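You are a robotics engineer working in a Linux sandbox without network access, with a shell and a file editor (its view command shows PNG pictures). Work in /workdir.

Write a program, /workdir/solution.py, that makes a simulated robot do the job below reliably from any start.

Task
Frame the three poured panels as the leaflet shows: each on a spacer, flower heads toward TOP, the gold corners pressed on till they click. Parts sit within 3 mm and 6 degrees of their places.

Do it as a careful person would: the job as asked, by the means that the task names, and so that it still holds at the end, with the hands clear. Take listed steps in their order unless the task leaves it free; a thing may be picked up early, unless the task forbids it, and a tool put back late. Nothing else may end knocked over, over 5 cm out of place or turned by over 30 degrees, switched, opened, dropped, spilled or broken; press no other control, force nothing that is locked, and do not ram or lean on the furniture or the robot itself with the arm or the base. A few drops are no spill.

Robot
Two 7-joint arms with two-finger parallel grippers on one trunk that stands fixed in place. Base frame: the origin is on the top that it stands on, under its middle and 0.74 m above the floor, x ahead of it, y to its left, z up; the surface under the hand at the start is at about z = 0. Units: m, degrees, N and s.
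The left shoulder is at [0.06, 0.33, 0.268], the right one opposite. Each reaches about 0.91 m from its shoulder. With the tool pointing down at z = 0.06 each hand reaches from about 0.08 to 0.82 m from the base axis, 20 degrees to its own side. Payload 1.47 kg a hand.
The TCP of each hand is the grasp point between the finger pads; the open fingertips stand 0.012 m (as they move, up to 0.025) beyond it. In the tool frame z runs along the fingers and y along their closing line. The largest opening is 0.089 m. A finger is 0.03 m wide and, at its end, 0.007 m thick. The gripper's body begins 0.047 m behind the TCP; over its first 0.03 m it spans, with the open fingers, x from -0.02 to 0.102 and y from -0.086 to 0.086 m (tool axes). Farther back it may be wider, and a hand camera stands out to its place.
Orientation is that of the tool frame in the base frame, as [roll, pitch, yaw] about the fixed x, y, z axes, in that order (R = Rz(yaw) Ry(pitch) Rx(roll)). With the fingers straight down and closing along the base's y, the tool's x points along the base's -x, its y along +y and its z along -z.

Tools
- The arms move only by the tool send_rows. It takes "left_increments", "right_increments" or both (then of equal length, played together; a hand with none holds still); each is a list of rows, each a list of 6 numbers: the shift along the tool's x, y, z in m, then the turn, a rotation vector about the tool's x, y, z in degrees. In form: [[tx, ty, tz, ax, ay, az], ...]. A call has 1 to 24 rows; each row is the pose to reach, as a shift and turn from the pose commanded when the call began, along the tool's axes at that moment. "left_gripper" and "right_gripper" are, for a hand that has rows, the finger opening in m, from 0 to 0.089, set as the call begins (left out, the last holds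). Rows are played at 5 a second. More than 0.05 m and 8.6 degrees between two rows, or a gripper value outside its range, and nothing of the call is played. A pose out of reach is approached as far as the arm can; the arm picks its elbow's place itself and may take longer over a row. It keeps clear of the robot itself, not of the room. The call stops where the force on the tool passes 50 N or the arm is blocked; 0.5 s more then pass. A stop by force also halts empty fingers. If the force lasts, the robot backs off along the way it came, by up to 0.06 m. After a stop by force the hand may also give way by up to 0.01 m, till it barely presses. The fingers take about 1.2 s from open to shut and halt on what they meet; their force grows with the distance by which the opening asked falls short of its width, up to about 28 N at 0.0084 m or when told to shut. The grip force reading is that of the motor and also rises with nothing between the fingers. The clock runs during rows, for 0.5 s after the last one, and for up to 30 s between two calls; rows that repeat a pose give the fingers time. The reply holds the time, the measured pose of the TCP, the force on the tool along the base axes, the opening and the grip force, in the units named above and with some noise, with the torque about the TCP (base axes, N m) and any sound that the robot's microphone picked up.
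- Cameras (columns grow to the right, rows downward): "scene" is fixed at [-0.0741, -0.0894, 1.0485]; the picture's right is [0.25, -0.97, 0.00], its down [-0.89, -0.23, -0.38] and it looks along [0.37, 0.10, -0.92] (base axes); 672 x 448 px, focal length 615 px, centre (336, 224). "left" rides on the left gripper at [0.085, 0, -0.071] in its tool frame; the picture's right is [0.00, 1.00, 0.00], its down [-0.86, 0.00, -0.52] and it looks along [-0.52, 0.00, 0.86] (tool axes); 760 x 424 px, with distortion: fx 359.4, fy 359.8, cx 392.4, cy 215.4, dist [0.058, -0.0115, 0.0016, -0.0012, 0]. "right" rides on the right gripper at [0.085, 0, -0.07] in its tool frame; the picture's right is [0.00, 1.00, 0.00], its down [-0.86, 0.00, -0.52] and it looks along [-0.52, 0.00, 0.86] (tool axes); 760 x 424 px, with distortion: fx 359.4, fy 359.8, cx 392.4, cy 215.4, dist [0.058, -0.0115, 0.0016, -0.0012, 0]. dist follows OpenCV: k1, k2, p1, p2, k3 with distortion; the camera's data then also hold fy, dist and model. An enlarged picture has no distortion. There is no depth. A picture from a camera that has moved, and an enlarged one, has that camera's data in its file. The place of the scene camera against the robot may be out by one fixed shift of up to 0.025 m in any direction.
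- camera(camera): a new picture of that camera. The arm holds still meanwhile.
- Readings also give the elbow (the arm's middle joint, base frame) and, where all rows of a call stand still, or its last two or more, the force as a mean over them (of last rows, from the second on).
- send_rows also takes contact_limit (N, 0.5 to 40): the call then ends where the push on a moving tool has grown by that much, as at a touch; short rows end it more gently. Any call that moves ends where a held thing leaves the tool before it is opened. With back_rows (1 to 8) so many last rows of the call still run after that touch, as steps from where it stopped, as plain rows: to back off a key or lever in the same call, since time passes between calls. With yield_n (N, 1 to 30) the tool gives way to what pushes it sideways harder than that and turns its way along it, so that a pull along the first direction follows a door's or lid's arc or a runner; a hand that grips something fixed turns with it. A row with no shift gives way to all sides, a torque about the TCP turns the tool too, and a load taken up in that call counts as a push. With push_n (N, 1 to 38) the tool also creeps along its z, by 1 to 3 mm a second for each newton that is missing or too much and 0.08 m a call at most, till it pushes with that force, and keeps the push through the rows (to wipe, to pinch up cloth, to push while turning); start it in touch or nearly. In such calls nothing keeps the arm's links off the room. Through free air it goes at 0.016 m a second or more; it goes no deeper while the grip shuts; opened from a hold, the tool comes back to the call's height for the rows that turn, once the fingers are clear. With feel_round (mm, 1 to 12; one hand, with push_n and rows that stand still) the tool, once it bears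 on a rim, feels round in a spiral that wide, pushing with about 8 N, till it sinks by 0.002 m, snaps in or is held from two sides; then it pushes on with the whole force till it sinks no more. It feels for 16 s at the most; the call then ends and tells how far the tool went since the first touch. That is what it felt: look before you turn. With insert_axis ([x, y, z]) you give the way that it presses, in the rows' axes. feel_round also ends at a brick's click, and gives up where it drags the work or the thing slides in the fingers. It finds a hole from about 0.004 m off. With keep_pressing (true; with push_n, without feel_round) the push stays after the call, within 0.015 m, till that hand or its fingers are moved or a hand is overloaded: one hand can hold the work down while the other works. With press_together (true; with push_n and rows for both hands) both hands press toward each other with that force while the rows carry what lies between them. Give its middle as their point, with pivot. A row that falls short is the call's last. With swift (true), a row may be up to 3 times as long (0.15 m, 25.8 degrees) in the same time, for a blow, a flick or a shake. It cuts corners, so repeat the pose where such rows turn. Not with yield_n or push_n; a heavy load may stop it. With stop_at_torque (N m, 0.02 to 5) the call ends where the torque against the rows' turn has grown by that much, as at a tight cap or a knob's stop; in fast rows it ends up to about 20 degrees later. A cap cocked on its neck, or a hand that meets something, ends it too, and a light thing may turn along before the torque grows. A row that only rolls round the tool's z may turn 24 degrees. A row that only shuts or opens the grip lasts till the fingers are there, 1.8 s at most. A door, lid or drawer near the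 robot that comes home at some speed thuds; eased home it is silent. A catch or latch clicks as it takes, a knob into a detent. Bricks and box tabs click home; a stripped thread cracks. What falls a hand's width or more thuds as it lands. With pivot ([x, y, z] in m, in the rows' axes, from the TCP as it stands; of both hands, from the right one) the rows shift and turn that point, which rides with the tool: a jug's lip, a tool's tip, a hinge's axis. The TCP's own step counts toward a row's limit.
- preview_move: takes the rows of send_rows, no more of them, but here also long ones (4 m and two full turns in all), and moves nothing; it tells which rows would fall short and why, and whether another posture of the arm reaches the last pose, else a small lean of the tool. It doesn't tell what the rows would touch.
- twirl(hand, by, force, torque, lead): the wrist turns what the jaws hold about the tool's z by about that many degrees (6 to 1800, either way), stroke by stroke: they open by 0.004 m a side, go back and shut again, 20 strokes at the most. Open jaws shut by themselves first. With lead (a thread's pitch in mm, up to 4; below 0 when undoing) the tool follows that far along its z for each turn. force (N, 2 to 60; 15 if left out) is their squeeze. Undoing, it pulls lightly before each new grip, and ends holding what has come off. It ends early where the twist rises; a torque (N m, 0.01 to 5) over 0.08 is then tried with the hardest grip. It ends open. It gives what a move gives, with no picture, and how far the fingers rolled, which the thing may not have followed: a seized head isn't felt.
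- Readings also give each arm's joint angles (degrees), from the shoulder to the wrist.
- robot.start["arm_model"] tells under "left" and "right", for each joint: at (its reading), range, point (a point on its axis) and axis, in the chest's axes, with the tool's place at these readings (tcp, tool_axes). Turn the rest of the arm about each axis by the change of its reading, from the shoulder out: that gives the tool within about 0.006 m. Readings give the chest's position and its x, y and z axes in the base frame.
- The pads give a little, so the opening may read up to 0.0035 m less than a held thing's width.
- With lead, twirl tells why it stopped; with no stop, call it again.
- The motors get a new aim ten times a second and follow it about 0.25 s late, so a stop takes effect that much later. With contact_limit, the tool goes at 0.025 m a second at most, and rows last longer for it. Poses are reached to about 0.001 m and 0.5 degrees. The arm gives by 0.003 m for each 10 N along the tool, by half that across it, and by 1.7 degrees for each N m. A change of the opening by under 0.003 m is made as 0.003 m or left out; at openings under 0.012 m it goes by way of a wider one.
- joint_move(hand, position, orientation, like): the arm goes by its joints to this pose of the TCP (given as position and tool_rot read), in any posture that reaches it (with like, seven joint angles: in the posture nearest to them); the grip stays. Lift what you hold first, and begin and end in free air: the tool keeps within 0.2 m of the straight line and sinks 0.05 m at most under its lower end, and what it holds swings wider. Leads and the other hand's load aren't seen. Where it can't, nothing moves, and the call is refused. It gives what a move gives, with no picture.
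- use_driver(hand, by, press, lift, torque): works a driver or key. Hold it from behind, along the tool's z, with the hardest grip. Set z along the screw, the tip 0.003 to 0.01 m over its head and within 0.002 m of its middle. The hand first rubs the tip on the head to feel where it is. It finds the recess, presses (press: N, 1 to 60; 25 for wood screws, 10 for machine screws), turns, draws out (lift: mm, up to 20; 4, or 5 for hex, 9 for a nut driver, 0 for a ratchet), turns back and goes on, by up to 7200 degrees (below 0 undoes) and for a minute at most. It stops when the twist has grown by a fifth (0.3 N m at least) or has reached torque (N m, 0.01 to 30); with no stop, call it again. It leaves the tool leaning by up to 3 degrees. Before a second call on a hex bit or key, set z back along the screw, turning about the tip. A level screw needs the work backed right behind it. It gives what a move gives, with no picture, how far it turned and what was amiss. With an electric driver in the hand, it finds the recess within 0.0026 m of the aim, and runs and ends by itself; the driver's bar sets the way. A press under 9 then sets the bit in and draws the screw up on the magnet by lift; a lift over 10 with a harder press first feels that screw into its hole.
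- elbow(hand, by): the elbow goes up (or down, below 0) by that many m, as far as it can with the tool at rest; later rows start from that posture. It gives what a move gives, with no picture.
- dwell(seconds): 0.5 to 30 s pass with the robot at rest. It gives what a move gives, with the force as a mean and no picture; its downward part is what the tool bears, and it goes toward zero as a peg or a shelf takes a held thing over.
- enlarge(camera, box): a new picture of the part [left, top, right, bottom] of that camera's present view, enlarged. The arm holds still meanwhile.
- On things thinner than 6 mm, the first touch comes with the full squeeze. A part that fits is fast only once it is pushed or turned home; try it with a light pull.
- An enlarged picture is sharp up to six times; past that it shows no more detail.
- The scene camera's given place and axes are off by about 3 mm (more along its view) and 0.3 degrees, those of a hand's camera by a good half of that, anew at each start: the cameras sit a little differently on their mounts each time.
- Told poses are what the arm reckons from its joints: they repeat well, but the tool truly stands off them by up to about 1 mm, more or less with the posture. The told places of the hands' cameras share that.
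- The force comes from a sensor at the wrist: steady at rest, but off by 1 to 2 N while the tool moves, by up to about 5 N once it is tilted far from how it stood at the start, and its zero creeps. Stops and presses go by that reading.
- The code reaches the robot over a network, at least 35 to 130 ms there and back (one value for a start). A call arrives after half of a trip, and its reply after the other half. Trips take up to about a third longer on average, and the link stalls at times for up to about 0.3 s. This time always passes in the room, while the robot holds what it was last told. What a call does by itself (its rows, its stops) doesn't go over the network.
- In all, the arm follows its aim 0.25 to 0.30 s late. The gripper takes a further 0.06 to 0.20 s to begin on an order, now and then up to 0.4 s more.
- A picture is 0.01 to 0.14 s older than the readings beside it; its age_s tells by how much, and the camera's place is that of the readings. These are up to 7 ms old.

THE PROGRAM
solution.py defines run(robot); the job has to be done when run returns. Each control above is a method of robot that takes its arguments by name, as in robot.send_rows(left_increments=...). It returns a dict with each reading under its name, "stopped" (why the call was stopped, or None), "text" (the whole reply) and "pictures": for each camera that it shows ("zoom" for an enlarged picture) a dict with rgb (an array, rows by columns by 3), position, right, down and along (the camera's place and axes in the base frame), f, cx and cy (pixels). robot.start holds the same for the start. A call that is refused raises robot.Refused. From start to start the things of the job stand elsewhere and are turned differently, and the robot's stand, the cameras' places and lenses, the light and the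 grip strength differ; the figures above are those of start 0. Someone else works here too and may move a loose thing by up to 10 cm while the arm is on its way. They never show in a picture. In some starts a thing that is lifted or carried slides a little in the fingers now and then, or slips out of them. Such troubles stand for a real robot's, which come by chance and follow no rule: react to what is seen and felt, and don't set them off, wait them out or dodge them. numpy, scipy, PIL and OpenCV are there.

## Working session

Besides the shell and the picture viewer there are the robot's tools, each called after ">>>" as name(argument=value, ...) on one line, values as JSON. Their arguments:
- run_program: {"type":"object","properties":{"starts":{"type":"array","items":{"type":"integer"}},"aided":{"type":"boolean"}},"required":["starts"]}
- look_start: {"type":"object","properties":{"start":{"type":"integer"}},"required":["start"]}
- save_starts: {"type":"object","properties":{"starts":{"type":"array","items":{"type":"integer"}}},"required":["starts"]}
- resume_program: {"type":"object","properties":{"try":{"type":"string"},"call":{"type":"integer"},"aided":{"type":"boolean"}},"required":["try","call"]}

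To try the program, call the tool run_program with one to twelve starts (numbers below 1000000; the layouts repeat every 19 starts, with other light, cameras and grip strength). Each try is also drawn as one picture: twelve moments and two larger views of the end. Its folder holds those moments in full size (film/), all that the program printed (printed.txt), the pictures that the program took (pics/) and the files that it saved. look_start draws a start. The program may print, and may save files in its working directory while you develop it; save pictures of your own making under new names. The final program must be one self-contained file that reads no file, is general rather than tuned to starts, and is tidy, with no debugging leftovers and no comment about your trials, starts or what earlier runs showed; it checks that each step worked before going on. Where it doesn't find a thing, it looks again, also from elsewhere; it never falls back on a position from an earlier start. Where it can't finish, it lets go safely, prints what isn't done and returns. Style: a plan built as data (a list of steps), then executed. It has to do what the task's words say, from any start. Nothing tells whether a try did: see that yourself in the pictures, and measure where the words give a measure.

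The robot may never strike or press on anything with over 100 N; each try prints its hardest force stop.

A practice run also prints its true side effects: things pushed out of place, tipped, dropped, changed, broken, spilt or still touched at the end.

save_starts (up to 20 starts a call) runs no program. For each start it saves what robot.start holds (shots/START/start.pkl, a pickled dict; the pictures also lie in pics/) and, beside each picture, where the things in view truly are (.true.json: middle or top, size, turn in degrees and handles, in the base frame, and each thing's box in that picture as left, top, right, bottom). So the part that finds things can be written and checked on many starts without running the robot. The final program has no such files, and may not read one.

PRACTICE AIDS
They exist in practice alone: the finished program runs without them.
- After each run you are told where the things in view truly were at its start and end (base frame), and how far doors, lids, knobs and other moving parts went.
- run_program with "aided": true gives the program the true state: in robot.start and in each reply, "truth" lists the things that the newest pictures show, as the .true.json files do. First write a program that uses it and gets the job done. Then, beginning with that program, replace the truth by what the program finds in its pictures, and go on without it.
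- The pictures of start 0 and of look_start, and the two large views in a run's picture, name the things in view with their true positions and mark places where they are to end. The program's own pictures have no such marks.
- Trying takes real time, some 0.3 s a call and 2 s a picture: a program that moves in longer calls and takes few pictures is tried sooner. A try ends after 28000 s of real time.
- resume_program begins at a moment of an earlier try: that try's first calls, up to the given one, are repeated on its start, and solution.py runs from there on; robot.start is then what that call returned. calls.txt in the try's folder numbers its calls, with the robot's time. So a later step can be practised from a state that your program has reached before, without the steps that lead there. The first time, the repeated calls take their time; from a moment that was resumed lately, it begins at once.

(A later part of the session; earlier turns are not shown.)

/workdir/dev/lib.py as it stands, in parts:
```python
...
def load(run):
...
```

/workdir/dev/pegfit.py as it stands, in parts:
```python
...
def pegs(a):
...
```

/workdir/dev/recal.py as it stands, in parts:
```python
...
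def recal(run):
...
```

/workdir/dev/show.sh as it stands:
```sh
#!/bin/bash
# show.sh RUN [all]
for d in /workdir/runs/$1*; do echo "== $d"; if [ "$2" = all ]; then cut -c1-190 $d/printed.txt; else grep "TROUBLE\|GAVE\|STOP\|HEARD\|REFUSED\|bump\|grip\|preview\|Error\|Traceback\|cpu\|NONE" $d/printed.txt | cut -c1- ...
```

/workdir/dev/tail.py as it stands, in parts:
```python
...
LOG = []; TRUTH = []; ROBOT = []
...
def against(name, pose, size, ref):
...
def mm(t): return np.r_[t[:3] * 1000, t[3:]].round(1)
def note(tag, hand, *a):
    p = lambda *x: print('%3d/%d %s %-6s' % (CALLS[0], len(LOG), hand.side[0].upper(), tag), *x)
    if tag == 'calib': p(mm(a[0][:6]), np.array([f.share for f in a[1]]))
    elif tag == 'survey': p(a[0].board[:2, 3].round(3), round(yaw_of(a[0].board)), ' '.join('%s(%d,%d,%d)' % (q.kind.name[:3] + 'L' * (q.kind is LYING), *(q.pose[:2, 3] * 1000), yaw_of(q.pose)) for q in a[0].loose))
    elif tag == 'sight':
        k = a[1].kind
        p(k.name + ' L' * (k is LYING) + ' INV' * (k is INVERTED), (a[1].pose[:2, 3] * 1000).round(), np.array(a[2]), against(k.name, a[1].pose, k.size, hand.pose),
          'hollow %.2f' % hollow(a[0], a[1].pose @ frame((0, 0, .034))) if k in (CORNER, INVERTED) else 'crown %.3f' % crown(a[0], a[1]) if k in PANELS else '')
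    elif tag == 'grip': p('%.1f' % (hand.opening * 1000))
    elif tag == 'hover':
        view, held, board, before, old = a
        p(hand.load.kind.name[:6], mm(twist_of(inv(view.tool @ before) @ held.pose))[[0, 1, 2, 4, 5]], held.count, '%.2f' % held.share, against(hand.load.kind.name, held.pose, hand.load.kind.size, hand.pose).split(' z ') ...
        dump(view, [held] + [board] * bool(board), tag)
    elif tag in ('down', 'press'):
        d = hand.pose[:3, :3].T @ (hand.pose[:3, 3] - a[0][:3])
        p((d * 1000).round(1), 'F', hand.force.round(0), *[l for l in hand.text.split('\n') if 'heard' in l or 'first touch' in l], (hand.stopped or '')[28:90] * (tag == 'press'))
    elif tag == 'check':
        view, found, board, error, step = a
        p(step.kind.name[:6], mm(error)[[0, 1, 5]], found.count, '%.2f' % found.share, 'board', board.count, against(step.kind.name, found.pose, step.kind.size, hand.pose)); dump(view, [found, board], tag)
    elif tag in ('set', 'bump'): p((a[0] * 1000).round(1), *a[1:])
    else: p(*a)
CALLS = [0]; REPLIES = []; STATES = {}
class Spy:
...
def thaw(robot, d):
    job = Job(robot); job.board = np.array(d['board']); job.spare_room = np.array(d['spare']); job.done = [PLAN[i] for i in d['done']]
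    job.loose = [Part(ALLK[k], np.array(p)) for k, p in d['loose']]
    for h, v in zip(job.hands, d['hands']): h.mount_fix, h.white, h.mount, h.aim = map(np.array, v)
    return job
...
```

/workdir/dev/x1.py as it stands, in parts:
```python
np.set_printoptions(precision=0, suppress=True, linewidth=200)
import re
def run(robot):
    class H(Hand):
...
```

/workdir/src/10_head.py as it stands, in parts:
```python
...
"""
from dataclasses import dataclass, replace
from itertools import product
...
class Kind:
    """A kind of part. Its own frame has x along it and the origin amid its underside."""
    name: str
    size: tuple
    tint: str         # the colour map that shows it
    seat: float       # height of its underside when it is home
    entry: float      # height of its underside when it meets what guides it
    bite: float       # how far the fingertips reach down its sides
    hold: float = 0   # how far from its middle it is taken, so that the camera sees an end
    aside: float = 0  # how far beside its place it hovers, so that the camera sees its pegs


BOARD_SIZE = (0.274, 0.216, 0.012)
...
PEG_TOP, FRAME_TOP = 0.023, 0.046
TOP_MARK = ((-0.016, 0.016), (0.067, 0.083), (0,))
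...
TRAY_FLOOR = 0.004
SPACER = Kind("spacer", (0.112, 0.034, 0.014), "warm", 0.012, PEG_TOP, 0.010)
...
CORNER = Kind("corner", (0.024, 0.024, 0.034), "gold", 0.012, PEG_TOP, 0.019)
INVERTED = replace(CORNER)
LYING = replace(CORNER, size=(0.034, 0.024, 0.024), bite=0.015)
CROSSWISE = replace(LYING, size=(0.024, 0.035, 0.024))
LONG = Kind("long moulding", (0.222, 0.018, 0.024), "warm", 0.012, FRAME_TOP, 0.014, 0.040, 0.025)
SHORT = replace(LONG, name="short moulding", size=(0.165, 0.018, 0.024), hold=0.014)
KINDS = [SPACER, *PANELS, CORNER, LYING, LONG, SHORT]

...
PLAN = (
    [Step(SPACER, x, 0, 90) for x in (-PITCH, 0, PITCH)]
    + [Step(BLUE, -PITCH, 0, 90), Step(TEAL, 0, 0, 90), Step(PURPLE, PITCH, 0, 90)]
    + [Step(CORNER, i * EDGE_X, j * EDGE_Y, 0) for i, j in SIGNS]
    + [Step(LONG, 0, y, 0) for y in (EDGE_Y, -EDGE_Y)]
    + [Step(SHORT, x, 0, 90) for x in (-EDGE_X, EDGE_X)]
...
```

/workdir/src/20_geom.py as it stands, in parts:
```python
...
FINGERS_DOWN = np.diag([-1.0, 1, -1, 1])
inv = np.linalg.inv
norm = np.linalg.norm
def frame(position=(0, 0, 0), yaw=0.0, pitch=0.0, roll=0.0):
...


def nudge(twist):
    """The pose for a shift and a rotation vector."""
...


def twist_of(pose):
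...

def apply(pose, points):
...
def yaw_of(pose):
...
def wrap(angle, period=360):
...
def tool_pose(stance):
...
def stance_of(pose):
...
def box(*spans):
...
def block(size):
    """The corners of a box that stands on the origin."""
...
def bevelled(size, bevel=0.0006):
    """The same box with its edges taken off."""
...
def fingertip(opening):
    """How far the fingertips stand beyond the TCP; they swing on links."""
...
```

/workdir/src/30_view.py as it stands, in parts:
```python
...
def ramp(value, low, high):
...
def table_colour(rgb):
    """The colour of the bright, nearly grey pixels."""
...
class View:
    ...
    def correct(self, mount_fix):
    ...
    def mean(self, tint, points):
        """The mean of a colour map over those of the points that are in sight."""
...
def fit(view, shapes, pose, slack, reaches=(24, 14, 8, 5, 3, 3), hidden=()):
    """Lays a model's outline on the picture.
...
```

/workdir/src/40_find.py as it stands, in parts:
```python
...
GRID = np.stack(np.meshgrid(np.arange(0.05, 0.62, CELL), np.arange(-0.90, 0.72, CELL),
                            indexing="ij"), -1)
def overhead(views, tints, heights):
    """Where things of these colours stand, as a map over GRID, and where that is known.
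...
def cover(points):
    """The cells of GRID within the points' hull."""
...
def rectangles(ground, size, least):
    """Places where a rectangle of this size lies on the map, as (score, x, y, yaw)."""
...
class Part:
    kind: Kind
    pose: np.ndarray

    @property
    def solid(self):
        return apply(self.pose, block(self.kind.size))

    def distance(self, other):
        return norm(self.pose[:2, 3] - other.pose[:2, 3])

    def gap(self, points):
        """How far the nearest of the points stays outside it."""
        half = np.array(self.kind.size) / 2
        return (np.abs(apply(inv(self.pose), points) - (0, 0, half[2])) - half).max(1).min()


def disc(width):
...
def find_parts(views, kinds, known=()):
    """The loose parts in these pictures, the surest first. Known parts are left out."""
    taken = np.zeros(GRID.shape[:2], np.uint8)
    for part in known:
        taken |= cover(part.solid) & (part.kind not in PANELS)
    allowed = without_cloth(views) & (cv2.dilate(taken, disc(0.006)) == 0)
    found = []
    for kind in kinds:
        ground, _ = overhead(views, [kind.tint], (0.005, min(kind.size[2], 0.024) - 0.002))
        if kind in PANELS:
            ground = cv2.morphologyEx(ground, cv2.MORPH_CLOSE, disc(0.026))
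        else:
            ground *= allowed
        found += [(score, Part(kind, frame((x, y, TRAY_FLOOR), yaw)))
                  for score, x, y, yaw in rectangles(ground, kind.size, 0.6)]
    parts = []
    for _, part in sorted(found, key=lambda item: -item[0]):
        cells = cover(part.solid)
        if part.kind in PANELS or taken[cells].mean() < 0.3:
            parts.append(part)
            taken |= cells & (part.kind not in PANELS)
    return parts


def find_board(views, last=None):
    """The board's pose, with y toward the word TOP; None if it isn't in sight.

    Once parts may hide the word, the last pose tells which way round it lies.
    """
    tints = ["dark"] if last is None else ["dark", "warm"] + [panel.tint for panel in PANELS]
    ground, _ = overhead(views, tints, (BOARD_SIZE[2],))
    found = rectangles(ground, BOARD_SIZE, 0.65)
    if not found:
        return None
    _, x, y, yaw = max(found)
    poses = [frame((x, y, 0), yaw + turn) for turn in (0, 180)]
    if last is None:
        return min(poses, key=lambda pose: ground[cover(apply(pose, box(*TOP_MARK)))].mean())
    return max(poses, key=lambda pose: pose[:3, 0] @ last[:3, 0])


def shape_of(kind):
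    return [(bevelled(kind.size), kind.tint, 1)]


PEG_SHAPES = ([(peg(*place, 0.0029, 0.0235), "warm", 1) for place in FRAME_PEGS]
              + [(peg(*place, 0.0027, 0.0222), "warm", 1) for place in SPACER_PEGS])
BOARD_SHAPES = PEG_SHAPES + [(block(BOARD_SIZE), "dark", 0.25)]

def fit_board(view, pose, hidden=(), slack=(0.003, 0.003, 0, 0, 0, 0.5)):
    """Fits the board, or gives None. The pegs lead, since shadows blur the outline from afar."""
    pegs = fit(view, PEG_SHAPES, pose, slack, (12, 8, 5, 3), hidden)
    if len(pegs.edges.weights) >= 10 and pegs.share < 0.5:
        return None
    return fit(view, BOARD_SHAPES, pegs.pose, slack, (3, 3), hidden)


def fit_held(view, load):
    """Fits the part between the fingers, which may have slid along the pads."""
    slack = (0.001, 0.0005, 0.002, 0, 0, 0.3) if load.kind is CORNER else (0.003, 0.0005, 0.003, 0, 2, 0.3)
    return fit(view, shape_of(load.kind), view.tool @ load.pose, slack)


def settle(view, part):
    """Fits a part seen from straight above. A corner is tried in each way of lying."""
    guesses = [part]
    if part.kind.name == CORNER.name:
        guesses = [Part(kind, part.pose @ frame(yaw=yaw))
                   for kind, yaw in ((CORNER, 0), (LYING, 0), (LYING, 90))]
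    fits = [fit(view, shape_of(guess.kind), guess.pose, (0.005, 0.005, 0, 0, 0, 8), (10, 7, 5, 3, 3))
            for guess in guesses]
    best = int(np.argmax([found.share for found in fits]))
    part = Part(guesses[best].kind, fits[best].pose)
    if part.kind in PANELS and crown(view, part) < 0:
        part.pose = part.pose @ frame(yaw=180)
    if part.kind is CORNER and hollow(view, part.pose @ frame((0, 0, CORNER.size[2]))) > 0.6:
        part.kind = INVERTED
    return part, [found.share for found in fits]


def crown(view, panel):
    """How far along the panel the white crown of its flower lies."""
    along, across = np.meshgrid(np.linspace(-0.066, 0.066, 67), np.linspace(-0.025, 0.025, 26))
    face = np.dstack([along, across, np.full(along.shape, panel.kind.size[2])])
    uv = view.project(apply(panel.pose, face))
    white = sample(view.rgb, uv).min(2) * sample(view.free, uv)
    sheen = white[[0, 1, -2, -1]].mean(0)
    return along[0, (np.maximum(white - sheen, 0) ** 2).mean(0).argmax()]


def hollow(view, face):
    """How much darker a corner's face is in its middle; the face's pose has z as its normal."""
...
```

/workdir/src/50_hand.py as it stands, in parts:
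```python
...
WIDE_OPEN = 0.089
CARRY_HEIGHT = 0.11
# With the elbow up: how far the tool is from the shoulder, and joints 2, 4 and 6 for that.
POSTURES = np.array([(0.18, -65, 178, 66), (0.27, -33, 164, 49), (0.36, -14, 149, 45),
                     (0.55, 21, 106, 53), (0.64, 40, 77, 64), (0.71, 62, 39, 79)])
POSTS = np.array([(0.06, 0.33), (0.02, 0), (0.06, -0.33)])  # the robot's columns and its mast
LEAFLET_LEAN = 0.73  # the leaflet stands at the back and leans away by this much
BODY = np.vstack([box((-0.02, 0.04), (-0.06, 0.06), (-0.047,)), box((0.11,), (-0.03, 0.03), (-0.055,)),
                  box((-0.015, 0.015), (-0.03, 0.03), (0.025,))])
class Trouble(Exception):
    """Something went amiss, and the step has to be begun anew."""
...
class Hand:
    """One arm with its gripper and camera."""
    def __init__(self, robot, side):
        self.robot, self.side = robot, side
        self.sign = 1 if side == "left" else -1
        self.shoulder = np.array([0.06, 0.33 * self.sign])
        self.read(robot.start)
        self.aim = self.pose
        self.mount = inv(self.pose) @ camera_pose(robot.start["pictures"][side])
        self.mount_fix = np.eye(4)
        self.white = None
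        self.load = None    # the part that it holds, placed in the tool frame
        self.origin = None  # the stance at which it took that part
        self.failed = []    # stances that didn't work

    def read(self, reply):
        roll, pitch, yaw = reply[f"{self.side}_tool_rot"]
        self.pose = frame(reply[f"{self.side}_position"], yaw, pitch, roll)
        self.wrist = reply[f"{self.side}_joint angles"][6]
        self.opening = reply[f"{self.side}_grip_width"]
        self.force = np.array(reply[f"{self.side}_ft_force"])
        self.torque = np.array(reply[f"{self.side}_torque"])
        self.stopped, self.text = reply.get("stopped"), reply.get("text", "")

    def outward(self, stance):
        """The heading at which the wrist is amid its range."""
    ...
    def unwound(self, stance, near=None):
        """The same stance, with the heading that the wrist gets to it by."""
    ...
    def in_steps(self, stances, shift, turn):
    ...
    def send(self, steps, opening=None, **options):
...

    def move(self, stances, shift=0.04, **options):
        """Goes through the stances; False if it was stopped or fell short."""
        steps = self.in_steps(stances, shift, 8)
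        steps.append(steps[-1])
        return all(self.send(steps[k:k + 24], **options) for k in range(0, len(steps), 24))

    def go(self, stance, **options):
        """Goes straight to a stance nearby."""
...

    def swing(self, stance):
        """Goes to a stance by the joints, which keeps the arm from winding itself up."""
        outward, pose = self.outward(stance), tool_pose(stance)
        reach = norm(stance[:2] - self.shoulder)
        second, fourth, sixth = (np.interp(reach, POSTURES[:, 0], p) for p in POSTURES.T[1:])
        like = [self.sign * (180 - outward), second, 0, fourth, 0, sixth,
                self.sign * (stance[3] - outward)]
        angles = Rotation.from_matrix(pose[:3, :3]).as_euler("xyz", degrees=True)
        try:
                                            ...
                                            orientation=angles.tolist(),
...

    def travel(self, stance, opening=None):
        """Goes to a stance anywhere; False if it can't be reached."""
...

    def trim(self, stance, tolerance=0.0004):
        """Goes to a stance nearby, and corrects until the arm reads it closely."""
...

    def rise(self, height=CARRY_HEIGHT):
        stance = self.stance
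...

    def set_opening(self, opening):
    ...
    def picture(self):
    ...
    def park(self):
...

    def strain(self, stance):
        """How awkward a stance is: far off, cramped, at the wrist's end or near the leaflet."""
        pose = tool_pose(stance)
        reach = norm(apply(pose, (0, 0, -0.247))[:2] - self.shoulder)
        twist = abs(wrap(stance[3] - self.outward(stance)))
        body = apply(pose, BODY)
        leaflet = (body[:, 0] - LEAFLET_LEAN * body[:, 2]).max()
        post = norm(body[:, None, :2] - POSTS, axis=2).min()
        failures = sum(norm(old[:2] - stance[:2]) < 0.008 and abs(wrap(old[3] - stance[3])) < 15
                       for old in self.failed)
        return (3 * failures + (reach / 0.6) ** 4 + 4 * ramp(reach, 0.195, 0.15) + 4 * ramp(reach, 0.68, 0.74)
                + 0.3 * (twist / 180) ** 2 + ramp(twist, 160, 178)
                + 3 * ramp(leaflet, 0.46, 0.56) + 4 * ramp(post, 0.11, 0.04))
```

View /workdir/view/a.png

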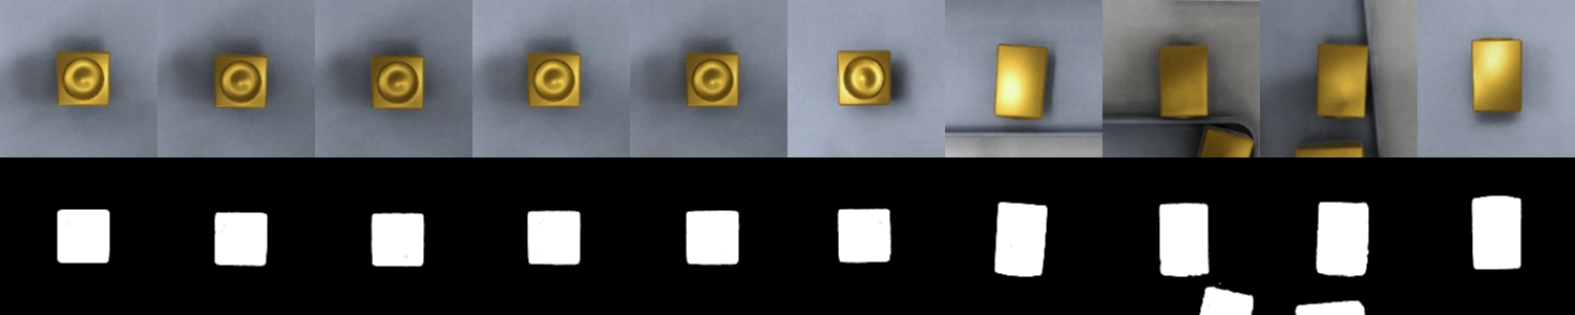

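```bash
cd /workdir && python3 - <<'P'
s=open('src/10_head.py').read()
s=s.replace('''    hold: float = 0   # how far from its middle it is taken, so that the camera sees an end
    aside: float = 0  # how far beside its place it hovers, so that the camera sees its pegs
''','''    hold: float = 0   # how far from its middle it is taken, so that the camera sees an end
''')
s=s.replace('''FRAME_TOP, 0.014, 0.040, 0.025)''','''FRAME_TOP, 0.014, 0.040)''')
s=s.replace('''KINDS = [SPACER, *PANELS, CORNER, LYING, LONG, SHORT]''','''MOULDINGS = [LONG, SHORT]
KINDS = [SPACER, *PANELS, CORNER, LYING, *MOULDINGS]''')
s=s.replace('''    y: float
    yaw: float
''','''    y: float
    yaw: float
''')
open('src/10_head.py','w').write(s)

s=open('src/30_view.py').read()
s=s.replace('''    found = []
    offsets = np.arange(-reach''','''    found = [(np.zeros((0, 3)), np.zeros((0, 2)), np.zeros((0, 2)), np.zeros(0))]
    offsets = np.arange(-reach''')
open('src/30_view.py','w').write(s)

s=open('src/40_find.py').read()
old=s[s.index("def find_board("):s.index("def shape_of")]
new='''def find_board(views, last=None):
    """The board's rough pose, with y toward the word TOP; None if it isn't in sight.

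    Once parts may hide the word, the last pose tells which way round it lies.
    """
    if last is None:
        ground, _ = overhead(views, ["dark"], (BOARD_SIZE[2],))
        found = rectangles(ground, BOARD_SIZE, 0.65)
    else:
        tints = ["dark", "warm"] + [panel.tint for panel in PANELS]
        ground, _ = overhead(views, tints, (BOARD_SIZE[2],))
        ground *= norm(GRID - last[:2, 3], axis=2) < 0.35
        found = rectangles(cv2.morphologyEx(ground, cv2.MORPH_CLOSE, disc(0.014)), BOARD_SIZE, 0.5)
    if not found:
        return None
    _, x, y, yaw = max(found)
    poses = [frame((x, y, 0), yaw + turn) for turn in (0, 180)]
    if last is None:
        return min(poses, key=lambda pose: ground[cover(apply(pose, box(*TOP_MARK)))].mean())
    return max(poses, key=lambda pose: pose[:3, 0] @ last[:3, 0])


'''
s=s.replace(old,new)
s=s.replace('''BOARD_SHAPES = PEG_SHAPES + [(block(BOARD_SIZE), "dark", 0.25)]''','''RIM_SHAPES = [(block(BOARD_SIZE), "dark", 0.25)]''')
s=s.replace("return fit(view, BOARD_SHAPES, pegs.pose","return fit(view, PEG_SHAPES + RIM_SHAPES, pegs.pose")
old=s[s.index("def fit_held("):s.index("def crown(")]
new='''def fit_held(view, load):
    """Fits the part between the fingers, which may have slid along the pads."""
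    pitch = 0.3 if load.kind.name == CORNER.name else 3
    return fit(view, shape_of(load.kind), view.tool @ load.pose,
               (0.004, 0.0005, 0.004, 0, pitch, 0.3))


def settle(view, part):
    """Fits a part seen from straight above, at each height and in each way that it may lie."""
    ways, pitch = [(part.kind, 0)], 3
    if part.kind.name == CORNER.name:
        ways, pitch = [(CORNER, 0), (LYING, 0), (LYING, 90)], 0
    middle, fits = apply(part.pose, (0, 0, part.kind.size[2] / 2)) - view.eye, []
    for (kind, turn), height in product(ways, (TRAY_FLOOR, 0.016, 0.030, 0.044)):
        x, y, _ = view.eye + middle * (height + kind.size[2] / 2 - view.eye[2]) / middle[2]
        found = fit(view, shape_of(kind), frame((x, y, height), yaw_of(part.pose) + turn),
                    (0.005, 0.005, 0.003, 0, pitch, 8), (10, 7, 5, 3, 3))
        fits.append((found.share - 3 * height, Part(kind, found.pose)))
    share, part = max(fits, key=lambda item: item[0])
    if part.kind in PANELS and crown(view, part) < 0:
        part.pose = part.pose @ frame(yaw=180)
    if part.kind is CORNER and hollow(view, part.pose @ frame((0, 0, CORNER.size[2]))) > 0.6:
        part.kind = INVERTED
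    return part, share


'''
s=s.replace(old,new)
s=s.replace('''    def distance(self, other):''','''    @property
    def girdle(self):
        """Points all round its sides."""
        ring = block(self.kind.size)[[0, 2, 6, 4]] + (0, 0, self.kind.size[2] / 2)
        return apply(self.pose, np.linspace(ring, np.roll(ring, 1, 0), 12).reshape(-1, 3))

    def distance(self, other):''')
open('src/40_find.py','w').write(s)

s=open('src/50_hand.py').read()
s=s.replace('''        self.shoulder = np.array([0.06, 0.33 * self.sign])
''','''        self.shoulder = np.array([0.06, 0.33 * self.sign])
        self.sounds = []
''')
s=s.replace('''        self.force = np.array(reply[f"{self.side}_ft_force"])
        self.torque = np.array(reply[f"{self.side}_torque"])
        self.stopped, self.text = reply.get("stopped"), reply.get("text", "")
''','''        self.stopped = reply.get("stopped")
        self.sounds += re.findall(r"\\b(snap|click|pop)\\b", reply.get("text", "").partition("heard:")[2])
''')
old=s[s.index("    def move(self"):s.index("    def swing(")]
new='''    def go(self, stance, shift=0.04, **options):
        """Goes straight to a stance nearby; False if it was stopped or fell short."""
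        stance = self.unwound(stance, self.stance[3])
        for _ in range(2):
            steps = self.in_steps([stance], shift, 8)
            steps.append(steps[-1])
            arrived = all(self.send(steps[k:k + 24], **options) for k in range(0, len(steps), 24))
            if arrived or self.stopped:
                break
        return arrived

'''
s=s.replace(old,new)
old=s[s.index("    def trim(self"):s.index("    def rise(")]
s=s.replace(old,'''    def carrying(self, pose):
        """The stance that has the held part at this pose."""
        return self.unwound(stance_of(pose @ inv(self.load.pose)), self.stance[3])

''')
old=s[s.index("    def strain(self"):]
new='''    def strain(self, stance):
        """How awkward a stance is: far off, cramped, at the wrist's end or near the leaflet."""
        pose = tool_pose(stance)
        reach = norm(apply(pose, WRIST) - (*self.shoulder, SHOULDER_HEIGHT))
        twist = abs(wrap(stance[3] - self.outward(stance)))
        body = apply(pose, BODY)
        leaflet = (body[:, 0] - LEAFLET_LEAN * body[:, 2]).max()
        post = norm(body[:, None, :2] - POSTS, axis=2).min()
        failures = sum(norm(old[:2] - stance[:2]) < 0.008 and abs(wrap(old[3] - stance[3])) < 15
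                       for old in self.failed)
        return ((reach / 0.6) ** 4 + 8 * ramp(reach, 0.210, 0.190) + 4 * ramp(reach, 0.68, 0.74)
                + 0.3 * (twist / 180) ** 2 + ramp(twist, 160, 178)
                + 3 * ramp(leaflet, 0.46, 0.56) + 4 * ramp(post, 0.11, 0.04) + 3 * failures)
'''
s=s.replace(old,new)
s=s.replace('''CARRY_HEIGHT = 0.11
''','''CARRY_HEIGHT = 0.11
SHOULDER_HEIGHT = 0.268
WRIST = (0, 0, -0.247)  # in the tool frame
''')
open('src/50_hand.py','w').write(s)
s=open('src/10_head.py').read()
s=s.replace("from dataclasses","import re\nfrom dataclasses"); open('src/10_head.py','w').write(s)
P
cat > src/60_job.py <<'P'
# ------------------------------------------------------------------- grips

TIP_LEANS = (60, -30)  # the hand leans from one to the other to tip a corner over
LEAST_ROOM = 0.0015    # beside the shut fingers
LEAST_BITE = 0.005


def pinch(pose, lean, width):
    """The stance that has the middle of its fingertips at the pose's origin."""
    return stance_of(pose @ frame(pitch=lean) @ frame((0, 0, fingertip(width))) @ FINGERS_DOWN)


def tip_drop(lean):
    """How far a leaning fingertip's edge hangs below its middle."""
    return 0.015 * abs(np.sin(np.radians(lean)))


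def lifted(stance, by):
    return stance + (0, 0, by, 0, 0)


def turns_of(part):
    return range(0, 360, 90 if part.kind.name == CORNER.name else 180)


@dataclass(frozen=True)
class Way:
    """A way to carry a part: the hand, its turns to the part and to the place, and the grip."""
    hand: Hand
    first: int
    second: int
    shift: float
    lean: float

    def held(self, part):
        """The part with its x along the hand's heading."""
        kind = CROSSWISE if part.kind is LYING and self.first % 180 else part.kind
        return Part(kind, part.pose @ frame(yaw=self.first))

    def grasp(self, part):
        kind = part.kind
        tips = (-kind.hold - self.shift, 0, kind.size[2] - kind.bite + tip_drop(self.lean))
        return pinch(part.pose @ frame(tips), self.lean, kind.size[1])

    def room(self, part, others):
        """The gap between other parts and the shut fingers, which thicken toward the hand."""
        held = self.held(part)
        width = held.kind.size[1]
        fingers = [(x, side * (width / 2 + share * (0.007 + 0.4 * up)), fingertip(width) - up)
                   for x, side, share, up in product((-0.015, 0, 0.015), (-1, 1), (0.3, 1),
                                                     np.arange(0, 0.025, 0.005))]
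        points = apply(tool_pose(self.grasp(held)), fingers)
        return min([other.gap(points) for other in others if other.distance(part) < 0.25], default=1)


def lookout(part, turn):
    """The stance whose camera has the whole of a part straight below, between open fingers."""
    pose, length = frame(part.pose[:3, 3], yaw_of(part.pose) + turn), part.kind.size[0]
    x, y, z = apply(pose, (0.056 - max(length / 2 - 0.055, 0), 0, 0))
    return np.array([x, y, max(z, TRAY_FLOOR) + 0.106 + 0.16 * length, yaw_of(pose), 20])


def tipping(part, leans):
    """The stances that take a corner at one lean and set it down at the other, and how far it goes."""
    length, width, height = part.kind.size
    first, second = (tip_drop(lean) + 0.004 for lean in leans)
    along = np.sign(leans[0]) * (second - length / 2)
    take, put = (pinch(part.pose @ frame((along, 0, up)), lean, width)
                 for up, lean in zip((first, second), leans))
    return take, put, along + np.sign(leans[0]) * (first - height / 2)


def take(hand, part, stance, opening):
    """Takes hold of a part. Fingers that meet something on the way down grip higher, if they can."""
    if not hand.travel(lifted(stance, 0.045), opening=opening):
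        hand.failed.append(stance)
        raise Trouble(f"the {hand.side} hand can't get to the {part.kind.name}")
    hand.go(stance, contact_limit=6)
    if hand.pose[2, 3] - stance[2] > part.kind.bite - LEAST_BITE:
        hand.failed.append(stance)
        note("bump", hand, hand.pose[:3, 3] - stance[:3], hand.stopped)
        raise Trouble(f"the fingers can't get round the {part.kind.name}")
    hand.set_opening(0)
    if abs(hand.opening - part.kind.size[1]) > 0.003:
        note("grip", hand)
        hand.set_opening(max(opening, min(hand.opening + 0.008, WIDE_OPEN)))
        raise Trouble(f"the fingers missed the {part.kind.name}")
    x, _, z, _, pitch = stance_of(inv(hand.pose) @ part.pose)
    hand.load = Part(part.kind, frame((x, 0, z), pitch=pitch) @ FINGERS_DOWN)
    hand.origin = stance_of(hand.pose)


def check_grip(hand):
    if hand.opening < hand.load.kind.size[1] - 0.004:
        name, hand.load = hand.load.kind.name, None
        raise Trouble(f"the {name} slipped out of the fingers")


def carry(hand, stance):
    arrived = hand.travel(stance)
    check_grip(hand)
    if not arrived:
        hand.failed.append(stance)
        raise Trouble(f"the {hand.side} arm can't carry the {hand.load.kind.name} there")


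def release(hand, gap):
    hand.set_opening(hand.opening + gap)
    hand.load = None
    hand.rise()


def set_down(hand, stance):
    """Lowers the held part till it stands, and lets go."""
    if hand.go(lifted(stance, 0.012), contact_limit=6):
        hand.go(lifted(stance, -0.008), contact_limit=4, shift=0.002)
    note("set", hand, hand.pose[:3, 3] - stance[:3])
    release(hand, 0.008)


def on_top(hand, part):
    """The easiest stance with the shut fingertips amid a part's top."""
    top = part.pose @ frame((0, 0, part.kind.size[2]))
    return min((pinch(top @ frame(yaw=turn), 0, 0) for turn in turns_of(part)), key=hand.strain)


def enter_frame(hand, place):
    """Brings a moulding down between its two corners.

    There is hardly any play, so its far end goes in first and is held against that
    corner while the near end follows.
    """
    kind = hand.load.kind
    length = kind.size[0]
    for along, far, near, shift in ((-0.003, 0.010, 0.022, 0.02), (-0.003, -0.007, 0.005, 0.004),
                                    (0.0003, -0.007, 0.005, 0.002), (0.0015, -0.007, -0.006, 0.002),
                                    (0.0002, -0.009, -0.009, 0.002)):
        far_end = frame((length / 2 + along, 0, kind.entry + far - kind.seat),
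                        pitch=np.degrees((near - far) / length))
        hand.go(hand.carrying(place @ far_end @ frame((-length / 2, 0, 0))), shift, contact_limit=8)
        note("enter", hand, place)


def insert(hand, place):
    """Lowers the held part onto its pegs or its spacer; True if it went down all the way."""
    kind, home = hand.load.kind, hand.carrying(place)
    if kind in MOULDINGS:
        enter_frame(hand, place)
    else:
        hand.go(lifted(home, kind.entry + 0.005 - kind.seat), contact_limit=6)
    hand.go(lifted(home, -0.003), 0.002, contact_limit=5)
    note("down", hand, home)
    for radius in (0.001, 0.002, 0.003):
        left = hand.pose[2, 3] - home[2]
        if not 0.0025 < left < 0.0135:
            break
        circle = [(radius * np.cos(a), radius * np.sin(a)) for a in np.arange(12) * np.pi / 5]
        hand.send([home + (x, y, left, 0, 0) for x, y in circle + [(0, 0)] * 3], push_n=5)
        note("circle", hand, home)
    check_grip(hand)
    return hand.pose[2, 3] - home[2] < 0.0025


def press(hand, corner):
    """Presses a corner with the shut fingertips till it clicks; True if it took the full force."""
    top = on_top(hand, corner)
    for force in (18, 32):
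        if hand.sounds and hand.sounds[-1] != "pop":
            break
        if not hand.travel(lifted(top, 0.006), opening=0):
            raise Trouble("the fingertips can't get onto the corner")
        hand.go(lifted(top, -0.016), 0.001, contact_limit=force)
        note("press", hand, top)
        if not hand.stopped:
            raise Trouble("the corner isn't under the fingertips")
    hand.rise()


# ------------------------------------------------------------------ the job

SURVEY = {"right": (-0.705, -0.525, -0.345, -0.165), "left": (0.485, 0.305, 0.125)}
HOVER = 0.072  # height of a held part's underside while it and its place are measured
TRIES = 10     # for each step
FRAME = Kind("frame", (*BOARD_SIZE[:2], FRAME_TOP), "dark", 0, 0, 0)


class Job:
    """What is known of the table, and the work on it."""

    def __init__(self, robot):
        self.hands = [Hand(robot, side) for side in SURVEY]
        self.uncalibrated = list(self.hands)
        self.board = None
        self.loose = []
        self.done = []
        self.spare_room = None  # where the spacers and panels lay; corners are stood up there
        self.popped = False     # whether a corner was heard to come off again

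    def place_of(self, step):
        return self.board @ frame((step.x, step.y, step.kind.seat), step.yaw)

    @property
    def in_sight(self):
        """The steps done, but for spacers that a panel covers."""
        covered = [step.x for step in self.done if step.kind in PANELS]
        return [step for step in self.done if not (step.kind is SPACER and step.x in covered)]

    @property
    def placed(self):
        return [Part(step.kind, self.place_of(step)) for step in self.in_sight]

    def others(self, part):
        return [other for other in self.loose if other is not part] + self.placed

    def clear_for(self, hand):
        for other in self.hands:
            if other is not hand and not other.park():
                raise Trouble(f"the {other.side} arm can't get out of the way")

    # ---- looking

    def survey(self):
        """Looks the whole table over for the board and the loose parts."""
        views = []
        for hand in self.hands:
            self.clear_for(hand)
            pictures = [hand.picture() for y in SURVEY[hand.side]
                        if hand.travel([0.3, y, 0.26, 90 * hand.sign, 20], opening=WIDE_OPEN)]
            if pictures and hand.white is None:
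                hand.white = np.median([table_colour(p["rgb"]) for p in pictures], 0)
            views += [hand.view(picture) for picture in pictures]
        board = find_board(views, self.board if self.done else None)
        if board is None:
            raise Trouble("the board isn't in sight")
        if self.uncalibrated:
            self.board = board
            while self.uncalibrated:
                self.calibrate(self.uncalibrated[-1])
                self.uncalibrated.pop()
        else:
            self.view_board([board, self.board])
        wanted = [step.kind.name for step in PLAN if step not in self.done]
        self.loose = find_parts(views, [kind for kind in KINDS if kind.name in wanted], self.placed)
        flat = [part.pose[:2, 3] for part in self.loose if part.kind in (SPACER, *PANELS)]
        if flat and self.spare_room is None:
            self.spare_room = (np.min(flat, 0) + np.max(flat, 0)) / 2
        note("survey", hand, self)

    def calibrate(self, hand):
        """Finds how the camera truly sits on the hand, from the board seen from three sides."""
        self.clear_for(hand)
        middle = self.board[:2, 3]
        views = [hand.view() for turn in (-120, 0, 120)
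                 if hand.travel([*middle, 0.19, hand.outward(middle) + turn, 20])]
        fits = [fit_board(view, self.board, slack=(0.005, 0.005, 0.003, 0.3, 0.3, 2))
                for view in views]
        if None in fits:
            raise Trouble("the board's pegs don't show where they should")

        def moved(values):
            return self.board @ frame((*values[6:8], 0), values[8])

        def errors(values):
            for view in views:
                view.correct(nudge(values[:6]))
            return np.concatenate(
                [found.edges.errors(view, moved(values)) * np.sqrt(found.edges.weights)
                 for view, found in zip(views, fits)] + [values[:3] / 0.002, values[3:6] / 0.2])

        scale = [0.001] * 3 + [0.1] * 3 + [0.001, 0.001, 0.1]
        values = least_squares(errors, np.zeros(9), loss="soft_l1", f_scale=0.7, x_scale=scale).x
        hand.mount_fix, self.board = nudge(values[:6]), moved(values)
        note("calib", hand, values, fits)

    def view_board(self, guesses):
        """Measures the board in a view of the whole of it, and gives that view."""
        middle = guesses[0][:2, 3]
        hand = min(self.hands, key=lambda hand: norm(middle - hand.shoulder))
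        self.clear_for(hand)
        stances = [np.array([*middle, 0.21, yaw_of(guesses[0]) + turn, 20]) for turn in (90, -90)]
        if not any(hand.travel(stance, opening=WIDE_OPEN) for stance in sorted(stances, key=hand.strain)):
            raise Trouble(f"the {hand.side} hand can't get above the board")
        view = hand.view()
        shapes = RIM_SHAPES + [(apply(inv(self.board) @ part.pose, bevelled(part.kind.size)),
                                part.kind.tint, 1) for part in self.placed]
        fits = [fit(view, shapes, guess, (0.01, 0.01, 0, 0, 0, 3), (16, 10, 6, 3)) for guess in guesses]
        note("whole", hand, view, fits, self.board)
        self.board = max(fits, key=lambda found: found.count).pose
        self.follow_board(view)
        return view

    def follow_board(self, view, *hiding):
        """Brings the board's pose up to date from the pegs that show."""
        found = fit_board(view, self.board, [part.solid for part in (*self.placed, *hiding)])
        note("board", None, view, found, self.board)
        if found is None:
            raise Trouble("the board isn't where it was")
        self.board = found.pose

    def look_at(self, hand, part, turn):
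        """A view straight down on a part, if possible with the hand turned to it as asked."""
        self.clear_for(hand)
        turns = sorted(turns_of(part), key=lambda t: hand.strain(lookout(part, t)) + (t != turn) / 2)
        if not any(hand.travel(lookout(part, t), opening=WIDE_OPEN) for t in turns):
            raise Trouble(f"the {hand.side} hand can't get above the {part.kind.name}")
        return hand.view()

    def sight(self, hand, part, turn):
        """Brings what is known of a loose part up to date."""
        for _ in range(2):
            view = self.look_at(hand, part, turn)
            kinds = [kind for kind in KINDS if kind.tint == part.kind.tint]
            seen = [other for other in find_parts([view], kinds, self.placed)
                    if other.kind.name == part.kind.name]
            if not seen:
                raise Trouble(f"the {part.kind.name} isn't where it was")
            found, share = settle(view, min(seen, key=part.distance))
            note("sight", hand, view, found, share)
            moved = part.distance(found)
            part.kind, part.pose = found.kind, found.pose
            if moved < 0.012:
                break

    def sits(self, view, step):
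        """Whether the view shows the step's part flat on its place."""
        place, half = self.place_of(step), step.kind.size[0] / 2
        slack = (0.002, 0.002, 0.002, 0, 0 if step.kind is CORNER else 2, 2)
        found = fit(view, shape_of(step.kind), place, slack, (8, 5, 3, 3))
        error = inv(place) @ found.pose
        ends = apply(error, [(-half, 0, 0), (half, 0, 0)])
        note("check", None, view, found, error, ends, step)
        return (found.share > 0.4 and norm(error[:2, 3]) < 0.003 and abs(yaw_of(error)) < 4
                and ends[:, 2].max() < 0.004)

    def check(self, hand, step, turn=0):
        """Looks closely at a part that has been put in, and counts the step as done if it sits."""
        if step in self.done:
            self.done.remove(step)
        part = Part(step.kind, self.place_of(step))
        view = self.look_at(hand, part, turn)
        self.follow_board(view, part)
        if not self.sits(view, step):
            raise Trouble(f"the {step.kind.name} doesn't sit in its place")
        self.done.append(step)

    # ---- choosing

    def ways(self, part, place):
        """All ways to bring a part to a place, the easiest first, each with its two stances."""
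        shifts = (0,) if part.kind.name == CORNER.name else (0, 0.015, 0.03, 0.045)
        symmetry = 360 if part.kind in PANELS else 90 if part.kind in (CORNER, INVERTED) else 180
        others, ways = self.others(part), []
        for options in product(self.hands, turns_of(part), turns_of(part), shifts, (0, 15, -15)):
            way = Way(*options)
            if (way.first - way.second) % symmetry:
                continue
            held = way.held(part)
            stances = way.grasp(held), way.grasp(Part(held.kind, place @ frame(yaw=way.second)))
            cost = (sum(map(way.hand.strain, stances)) + 25 * way.shift + abs(way.lean) / 10
                    + (held.kind is CROSSWISE) + 6 * ramp(way.room(part, others), 0.005, 0))
            ways.append((cost, way, stances))
        return sorted(ways, key=lambda item: item[0])

    def choose(self, part, place):
        for cost, way, stances in self.ways(part, place)[:24]:
            self.clear_for(way.hand)
            if all(map(way.hand.can_stand, stances)):
                note("way", way.hand, part.kind.name, way.first, way.second, way.shift, way.lean, round(cost, 1))
                return way
        raise Trouble(f"no arm can bring the {part.kind.name} to its place")

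    def stage(self, part):
        """The hand and the place that suit best for standing a corner up."""
        others = self.others(part) + [Part(FRAME, self.board)]

        def cost(option):
            hand, place = option
            stances = tipping(Part(LYING, place), TIP_LEANS)[:2]
            body = np.vstack([apply(tool_pose(stance), BODY) for stance in stances])
            return (sum(map(hand.strain, stances)) + 10 * norm(place[:2, 3] - self.spare_room)
                    + 6 * ramp(min(other.gap(body) for other in others), 0.04, 0))

        spots = self.spare_room + box((-0.03, 0, 0.03), (-0.03, 0, 0.03))
        return min(((hand, frame((*spot, TRAY_FLOOR), yaw))
                    for hand, spot, yaw in product(self.hands, spots, range(0, 360, 30))), key=cost)

    def pick_for(self, step):
        """The loose part that suits a step best. One that is half stood up comes first."""
        missing = sum(other.kind is step.kind and other not in self.done for other in PLAN)
        spares = [part for part in self.loose if part.kind.name == step.kind.name][:missing]
        if not spares:
            raise Trouble(f"no {step.kind.name} is in sight")

        def cost(part):
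            staged = step.kind is CORNER and norm(part.pose[:2, 3] - self.spare_room) < 0.06
            easiest = self.ways(part, self.place_of(step))[0][0]
            return easiest + 20 * (part.kind is not step.kind) - 40 * staged

        return min(spares, key=cost)

    # ---- moving parts

    def make_room(self, way, part):
        """Drags a part clear of its neighbours, with the shut fingertips on its top."""
        hand, others = way.hand, self.others(part)
        top = on_top(hand, part)

        def cost(shift):
            half, moved = (Part(part.kind, frame(shift * k) @ part.pose) for k in (0.5, 1))
            clash = min(other.gap(np.vstack([half.girdle, moved.girdle])) for other in others)
            return (6 * ramp(way.room(moved, others), 0.008, 0) + 10 * ramp(clash, 0, -0.003)
                    + 40 * norm(shift) + hand.strain(top + (*shift, 0, 0)))

        shift = min((part.pose[:3, :3] @ frame(yaw=turn)[:3, 0] * (length, length, 0)
                     for length, turn in product((0.015, 0.03, 0.045), range(0, 360, 45))), key=cost)
        goal = top + (*shift, 0, 0)
        hand.failed.append(goal)
        if not hand.travel(lifted(top, 0.008), opening=0):
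            raise Trouble(f"the fingertips can't get onto the {part.kind.name}")
        hand.go(lifted(top, -0.006), 0.001, contact_limit=3)
        if hand.stopped:
            start = lifted(hand.stance, -0.0015)
            hand.go(start)
            hand.go(start + (*shift, 0, 0), 0.003, contact_limit=7)
            part.pose = frame((*(hand.pose[:2, 3] - start[:2]), 0)) @ part.pose
        note("drag", hand, shift * 1000, hand.stopped)
        hand.rise()

    def fetch(self, part, place):
        """Takes up a part for a place, and gives the way; None if something else has to come first."""
        kind, looked = part.kind, []
        way = self.choose(part, place)
        while way.hand not in looked:
            looked.append(way.hand)
            self.sight(way.hand, part, way.first)
            if part.kind is not kind:
                return None
            way = self.choose(part, place)
        held, room = way.held(part), way.room(part, self.others(part))
        if room < LEAST_ROOM:
            self.make_room(way, part)
            return None
        spread = np.clip(2 * room - 0.003, 0.005, 0.014)
        take(way.hand, held, way.grasp(held), held.kind.size[1] + spread)
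        return way

    def stand_up(self, part):
        """Brings a corner to the spare room and tips it a quarter turn, toward its hole."""
        hand, place = self.stage(part)

        def turn_to_stage():
            turn = wrap(yaw_of(place) - yaw_of(part.pose))
            rest = wrap(turn, 180 if part.kind is LYING else 90)
            there = abs(rest) < 15 and norm(part.pose[:2, 3] - place[:2, 3]) < 0.02
            return round(turn - rest) % 360 if there else None

        if turn_to_stage() is None:
            way = self.fetch(part, place)
            if way is None:
                return
            stance = way.hand.carrying(place @ frame(yaw=way.second))
            carry(way.hand, lifted(stance, 0.04))
            set_down(way.hand, stance)
            part.pose = place
        self.sight(hand, part, turn_to_stage())
        if part.kind is CORNER or turn_to_stage() is None:
            return
        part.pose = frame((*part.pose[:2, 3], TRAY_FLOOR), yaw_of(part.pose) + turn_to_stage())
        leans = TIP_LEANS
        if part.kind is LYING:
            if not hand.travel(lifted(tipping(part, leans[::-1])[0], 0.06)):
                raise Trouble("the camera can't get to see the corner's end")
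            end = part.pose @ frame((-LYING.size[0] / 2, 0, LYING.size[2] / 2), pitch=90)
            if hollow(hand.view(), end) < 0.45:
                leans = leans[::-1]
        first, second, along = tipping(part, leans)
        take(hand, part, first, part.kind.size[1] + 0.014)
        if not (hand.go(lifted(first, 0.03)) and hand.go(lifted(second, 0.03))):
            hand.failed += [first, second]
            raise Trouble(f"the {hand.side} arm can't tip the corner")
        check_grip(hand)
        set_down(hand, second)
        part.kind = CORNER if part.kind is LYING else LYING
        part.pose = part.pose @ frame((along, 0, 0))

    def seat(self, hand, step, turn):
        """Puts the held part in, measuring it and its place anew before each attempt."""
        kind = step.kind
        inward = 0.025 * np.sign((step.x, step.y)) * (kind in MOULDINGS)  # so that its pegs show
        for _ in range(4):
            hover = self.board @ frame((*((step.x, step.y) - inward), HOVER), step.yaw + turn)
            carry(hand, hand.carrying(hover))
            view = hand.view()
            held = fit_held(view, hand.load)
            note("hover", hand, view, held)
            if held.share < 0.5:
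                raise Trouble(f"the {kind.name} has slid too far in the fingers")
            hand.load.pose = inv(view.tool) @ held.pose
            self.follow_board(view, Part(kind, held.pose))
            if insert(hand, self.place_of(step) @ frame(yaw=turn)):
                release(hand, 0.005)
                return
        hand.failed.append(hand.carrying(self.place_of(step) @ frame(yaw=turn)))
        raise Trouble(f"the {kind.name} won't go home")

    def do(self, step):
        """Carries out one step of the plan, and checks it."""
        part, way = self.pick_for(step), None
        for _ in range(8):
            if part.kind is not step.kind:
                self.stand_up(part)
            elif way := self.fetch(part, self.place_of(step)):
                break
        else:
            raise Trouble(f"the {step.kind.name} can't be got ready")
        way.hand.sounds.clear()
        self.seat(way.hand, step, way.second)
        self.loose.remove(part)
        self.check(way.hand, step, way.second)
        if step.kind is CORNER:
            press(way.hand, Part(CORNER, self.place_of(step)))

    def inspect(self):
        """Looks the finished frame over; a part that doesn't sit is no longer counted as done."""
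        view = self.view_board([self.board])
        for step in self.in_sight:
            if not self.sits(view, step):
                middle = self.place_of(step)[:2, 3]
                self.check(min(self.hands, key=lambda hand: norm(middle - hand.shoulder)), step)

    def let_go(self):
        """Puts back whatever is held, and lifts the hands."""
        for hand in self.hands:
            if hand.load is not None:
                hand.travel(lifted(hand.origin, 0.04))
                set_down(hand, hand.origin)
            hand.rise()


def run(robot):
    job = Job(robot)
    for hand in job.hands:
        x, y, _, heading, _ = hand.stance
        hand.go([min(x, 0.3), y, 0.22, heading, 0])
    troubles, unsure = Counter(), True
    while max(troubles.values(), default=0) < TRIES:
        step = next((step for step in PLAN if step not in job.done), None)
        try:
            if unsure:
                job.survey()
            unsure = False
            if step is None:
                job.inspect()
                break
            job.do(step)
        except (Trouble, robot.Refused) as trouble:
            print(f"Trouble: {trouble}.")
            job.let_go()
            troubles[step] += 1
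            unsure = True
    for hand in job.hands:
        hand.park()
    for step in PLAN:
        if step not in job.done:
            print(f"Not done: the {step.kind.name} at ({step.x}, {step.y}) on the board.")
P
sed -i 's/^from dataclasses/from collections import Counter\nfrom dataclasses/' src/10_head.py
python3 - <<'P'
s=open('/workdir/dev/tail.py').read()
old=s[s.index("def note("):s.index("CALLS = [0]")]
new='''OUT = []
def say(*x):
    OUT.append(' '.join(map(str, x))); open('log.txt', 'a').write(OUT[-1] + '\\n')
_print = print
def print(*x):
    say(*x)
    if str(x[0]).startswith(('Trouble', 'Not done', 'cpu')): _print(CALLS[0], *x)
def note(tag, hand, *a):
    p = lambda *x: say('%3d/%d %s %-6s' % (CALLS[0], len(LOG), hand.side[0].upper() if hand else ' ', tag), *x)
    F = lambda: np.array(REPLIES[-1][3][hand.side + '_ft_force']).round(0)
    if tag == 'calib': p(mm(a[0][:6]), np.array([f.share for f in a[1]]))
    elif tag == 'survey': p(a[0].board[:2, 3].round(3), round(yaw_of(a[0].board)), ' '.join('%s(%d,%d,%d)' % (q.kind.name[:3] + 'L' * (q.kind is LYING), *(q.pose[:2, 3] * 1000), yaw_of(q.pose)) for q in a[0].loose))
    elif tag == 'sight':
        k = a[1].kind
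        p(k.name + ' L' * (k is LYING) + ' INV' * (k is INVERTED), (a[1].pose[:3, 3] * 1000).round(), '%.2f' % a[2], against(k.name, a[1].pose, k.size, hand.pose))
    elif tag == 'grip': p('%.1f' % (hand.opening * 1000))
    elif tag == 'hover':
        view, held = a
        p(hand.load.kind.name[:6], mm(twist_of(inv(view.tool @ hand.load.pose) @ held.pose))[[0, 1, 2, 4, 5]], held.count, '%.2f' % held.share, against(hand.load.kind.name, held.pose, hand.load.kind.size, hand.pose).split(' z ')[0])
    elif tag == 'board': p(*((mm(twist_of(inv(a[2]) @ a[1].pose))[[0, 1, 5]], a[1].count, '%.2f' % a[1].share) if a[1] else ('NONE',)))
    elif tag == 'whole': p(*[(mm(twist_of(inv(a[2]) @ f.pose))[[0, 1, 5]].tolist(), f.count, round(f.share, 2)) for f in a[1]])
    elif tag in ('down', 'press', 'circle'):
        d = hand.pose[:3, :3].T @ (hand.pose[:3, 3] - a[0][:3]); p((d * 1000).round(1), 'F', F(), hand.sounds or '')
    elif tag == 'enter': p(mm(twist_of(inv(a[0]) @ hand.pose @ hand.load.pose)), 'F', F(), 'STOP' * bool(hand.stopped))
    elif tag == 'check':
        view, found, error, ends, step = a
        p(step.kind.name[:6], mm(twist_of(error))[[0, 1, 5]], 'ends', (ends[:, 2] * 1000).round(1), found.count, '%.2f' % found.share)
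    elif tag in ('set', 'bump'): p((a[0] * 1000).round(1), *[str(x)[:40] for x in a[1:]])
    else: p(*a)
'''
s=s.replace(old,new)
s=s.replace("job = Job(robot); job.board","job = Job(robot); job.uncalibrated = []; job.board")
open('/workdir/dev/tail.py','w').write(s)
open('/workdir/dev/show.sh','w').write('''#!/bin/bash
# show.sh RUN [pattern]
for d in /workdir/runs/$1*; do echo "== ${d##*/}"; grep -E "${2:-Trouble|Not done|STOP |HEARD.*(pop|thud)|REFUSED|bump|grip|drag|Error|cpu|NONE}" $d/log.txt | cut -c1-${3:-170}; done
''')
P
dev/build.sh dev/tail.py && python3 - <<'P'
exec(open('/workdir/dev/recal.py').read())
for run in ('017_start0','018_start3'):
    L,view=recal(run)
    if run[:3]=='017':
        for n in (43,60,71,95,103,104,46,92,40,41,14,31,34,37,108):
            v=view(n); e=L[n-1]
            P=find_parts([v],KINDS); p=min(P,key=lambda p:norm(p.pose[:2,3]-v.eye[:2]))
            t0=time.time(); q,s=settle(v,p); T=[t for t in e['truth'] if 'size' in t and all(w in t['name'] for w in q.kind.name.split())]; c=apply(q.pose,(0,0,q.kind.size[2]/2)); t=min(T,key=lambda t:norm(c-t['centre']))
            print(n,q.kind.name,q.kind is LYING,t['tilt'],round(s,2),((c-t['centre'])*1000).round(1),round(stance_of(q.pose@FINGERS_DOWN)[4],1),round(time.time()-t0,2))
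    V=[view(n) for n in (range(118,125) if run[:3]=='017' else range(216,223))]
    b=find_board(V,frame((.26,0,0),-18)); print(b[:2,3],yaw_of(b))
P
```

```text
017_start0 left [ 1.1  1.9 -2.1] [-0.05 -0.08 -0.02]
017_start0 right [-0.9  1.4 -1.8] [-0.09 -0.04  0.01]
43 corner False 0 0.82 [-0.6 -1.2 -5.4] -0.0 0.12
60 corner False 0 0.87 [-1.6 -1.1 -5.2] -0.0 0.11
71 corner False 0 0.82 [-1.6 -0.6 -4.6] -0.0 0.12
95 corner False 0 0.85 [-0.8 -0.8 -5.3] -0.0 0.11
103 corner False 0 0.85 [-0.8 -0.8 -5.2] -0.0 0.13
104 corner False 0 0.91 [-1.1  0.2 -0.8] -0.0 0.1
46 corner True 90 0.74 [-1.5 -1.3 -4.2] -0.0 0.07
92 corner True 90 0.88 [-1.2 -0.9 -1.1] -0.0 0.09
40 corner True 90 0.92 [-1.  -1.5 -2.1] -0.0 0.09
41 corner True 90 0.9 [-1.3  1.  -3.3] -0.0 0.11
14 spacer False 0 0.99 [-1.5 -1.2 -1.1] -0.7 0.06
31 blue panel False 0 0.79 [-1.1  0.3  0.5] 0.6 0.06
34 teal panel False 0 0.64 [-1.1 -1.3 -0.3] -0.1 0.06
37 purple panel False 0 0.79 [-1.  -0.  -0.6] 0.7 0.06
108 long moulding False 0 0.99 [-0.9 -0.3 -1.9] -2.2 0.06
[ 0.26 -0.02] -18.000000000000014
018_start3 left [ 1.5  0.8 -1.4] [ 0.   -0.01 -0.  ]
018_start3 right [-0.4  1.2 -0.1] [-0.14 -0.12 -0.01]
[0.33 0.  ] -10.799999999999951
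```

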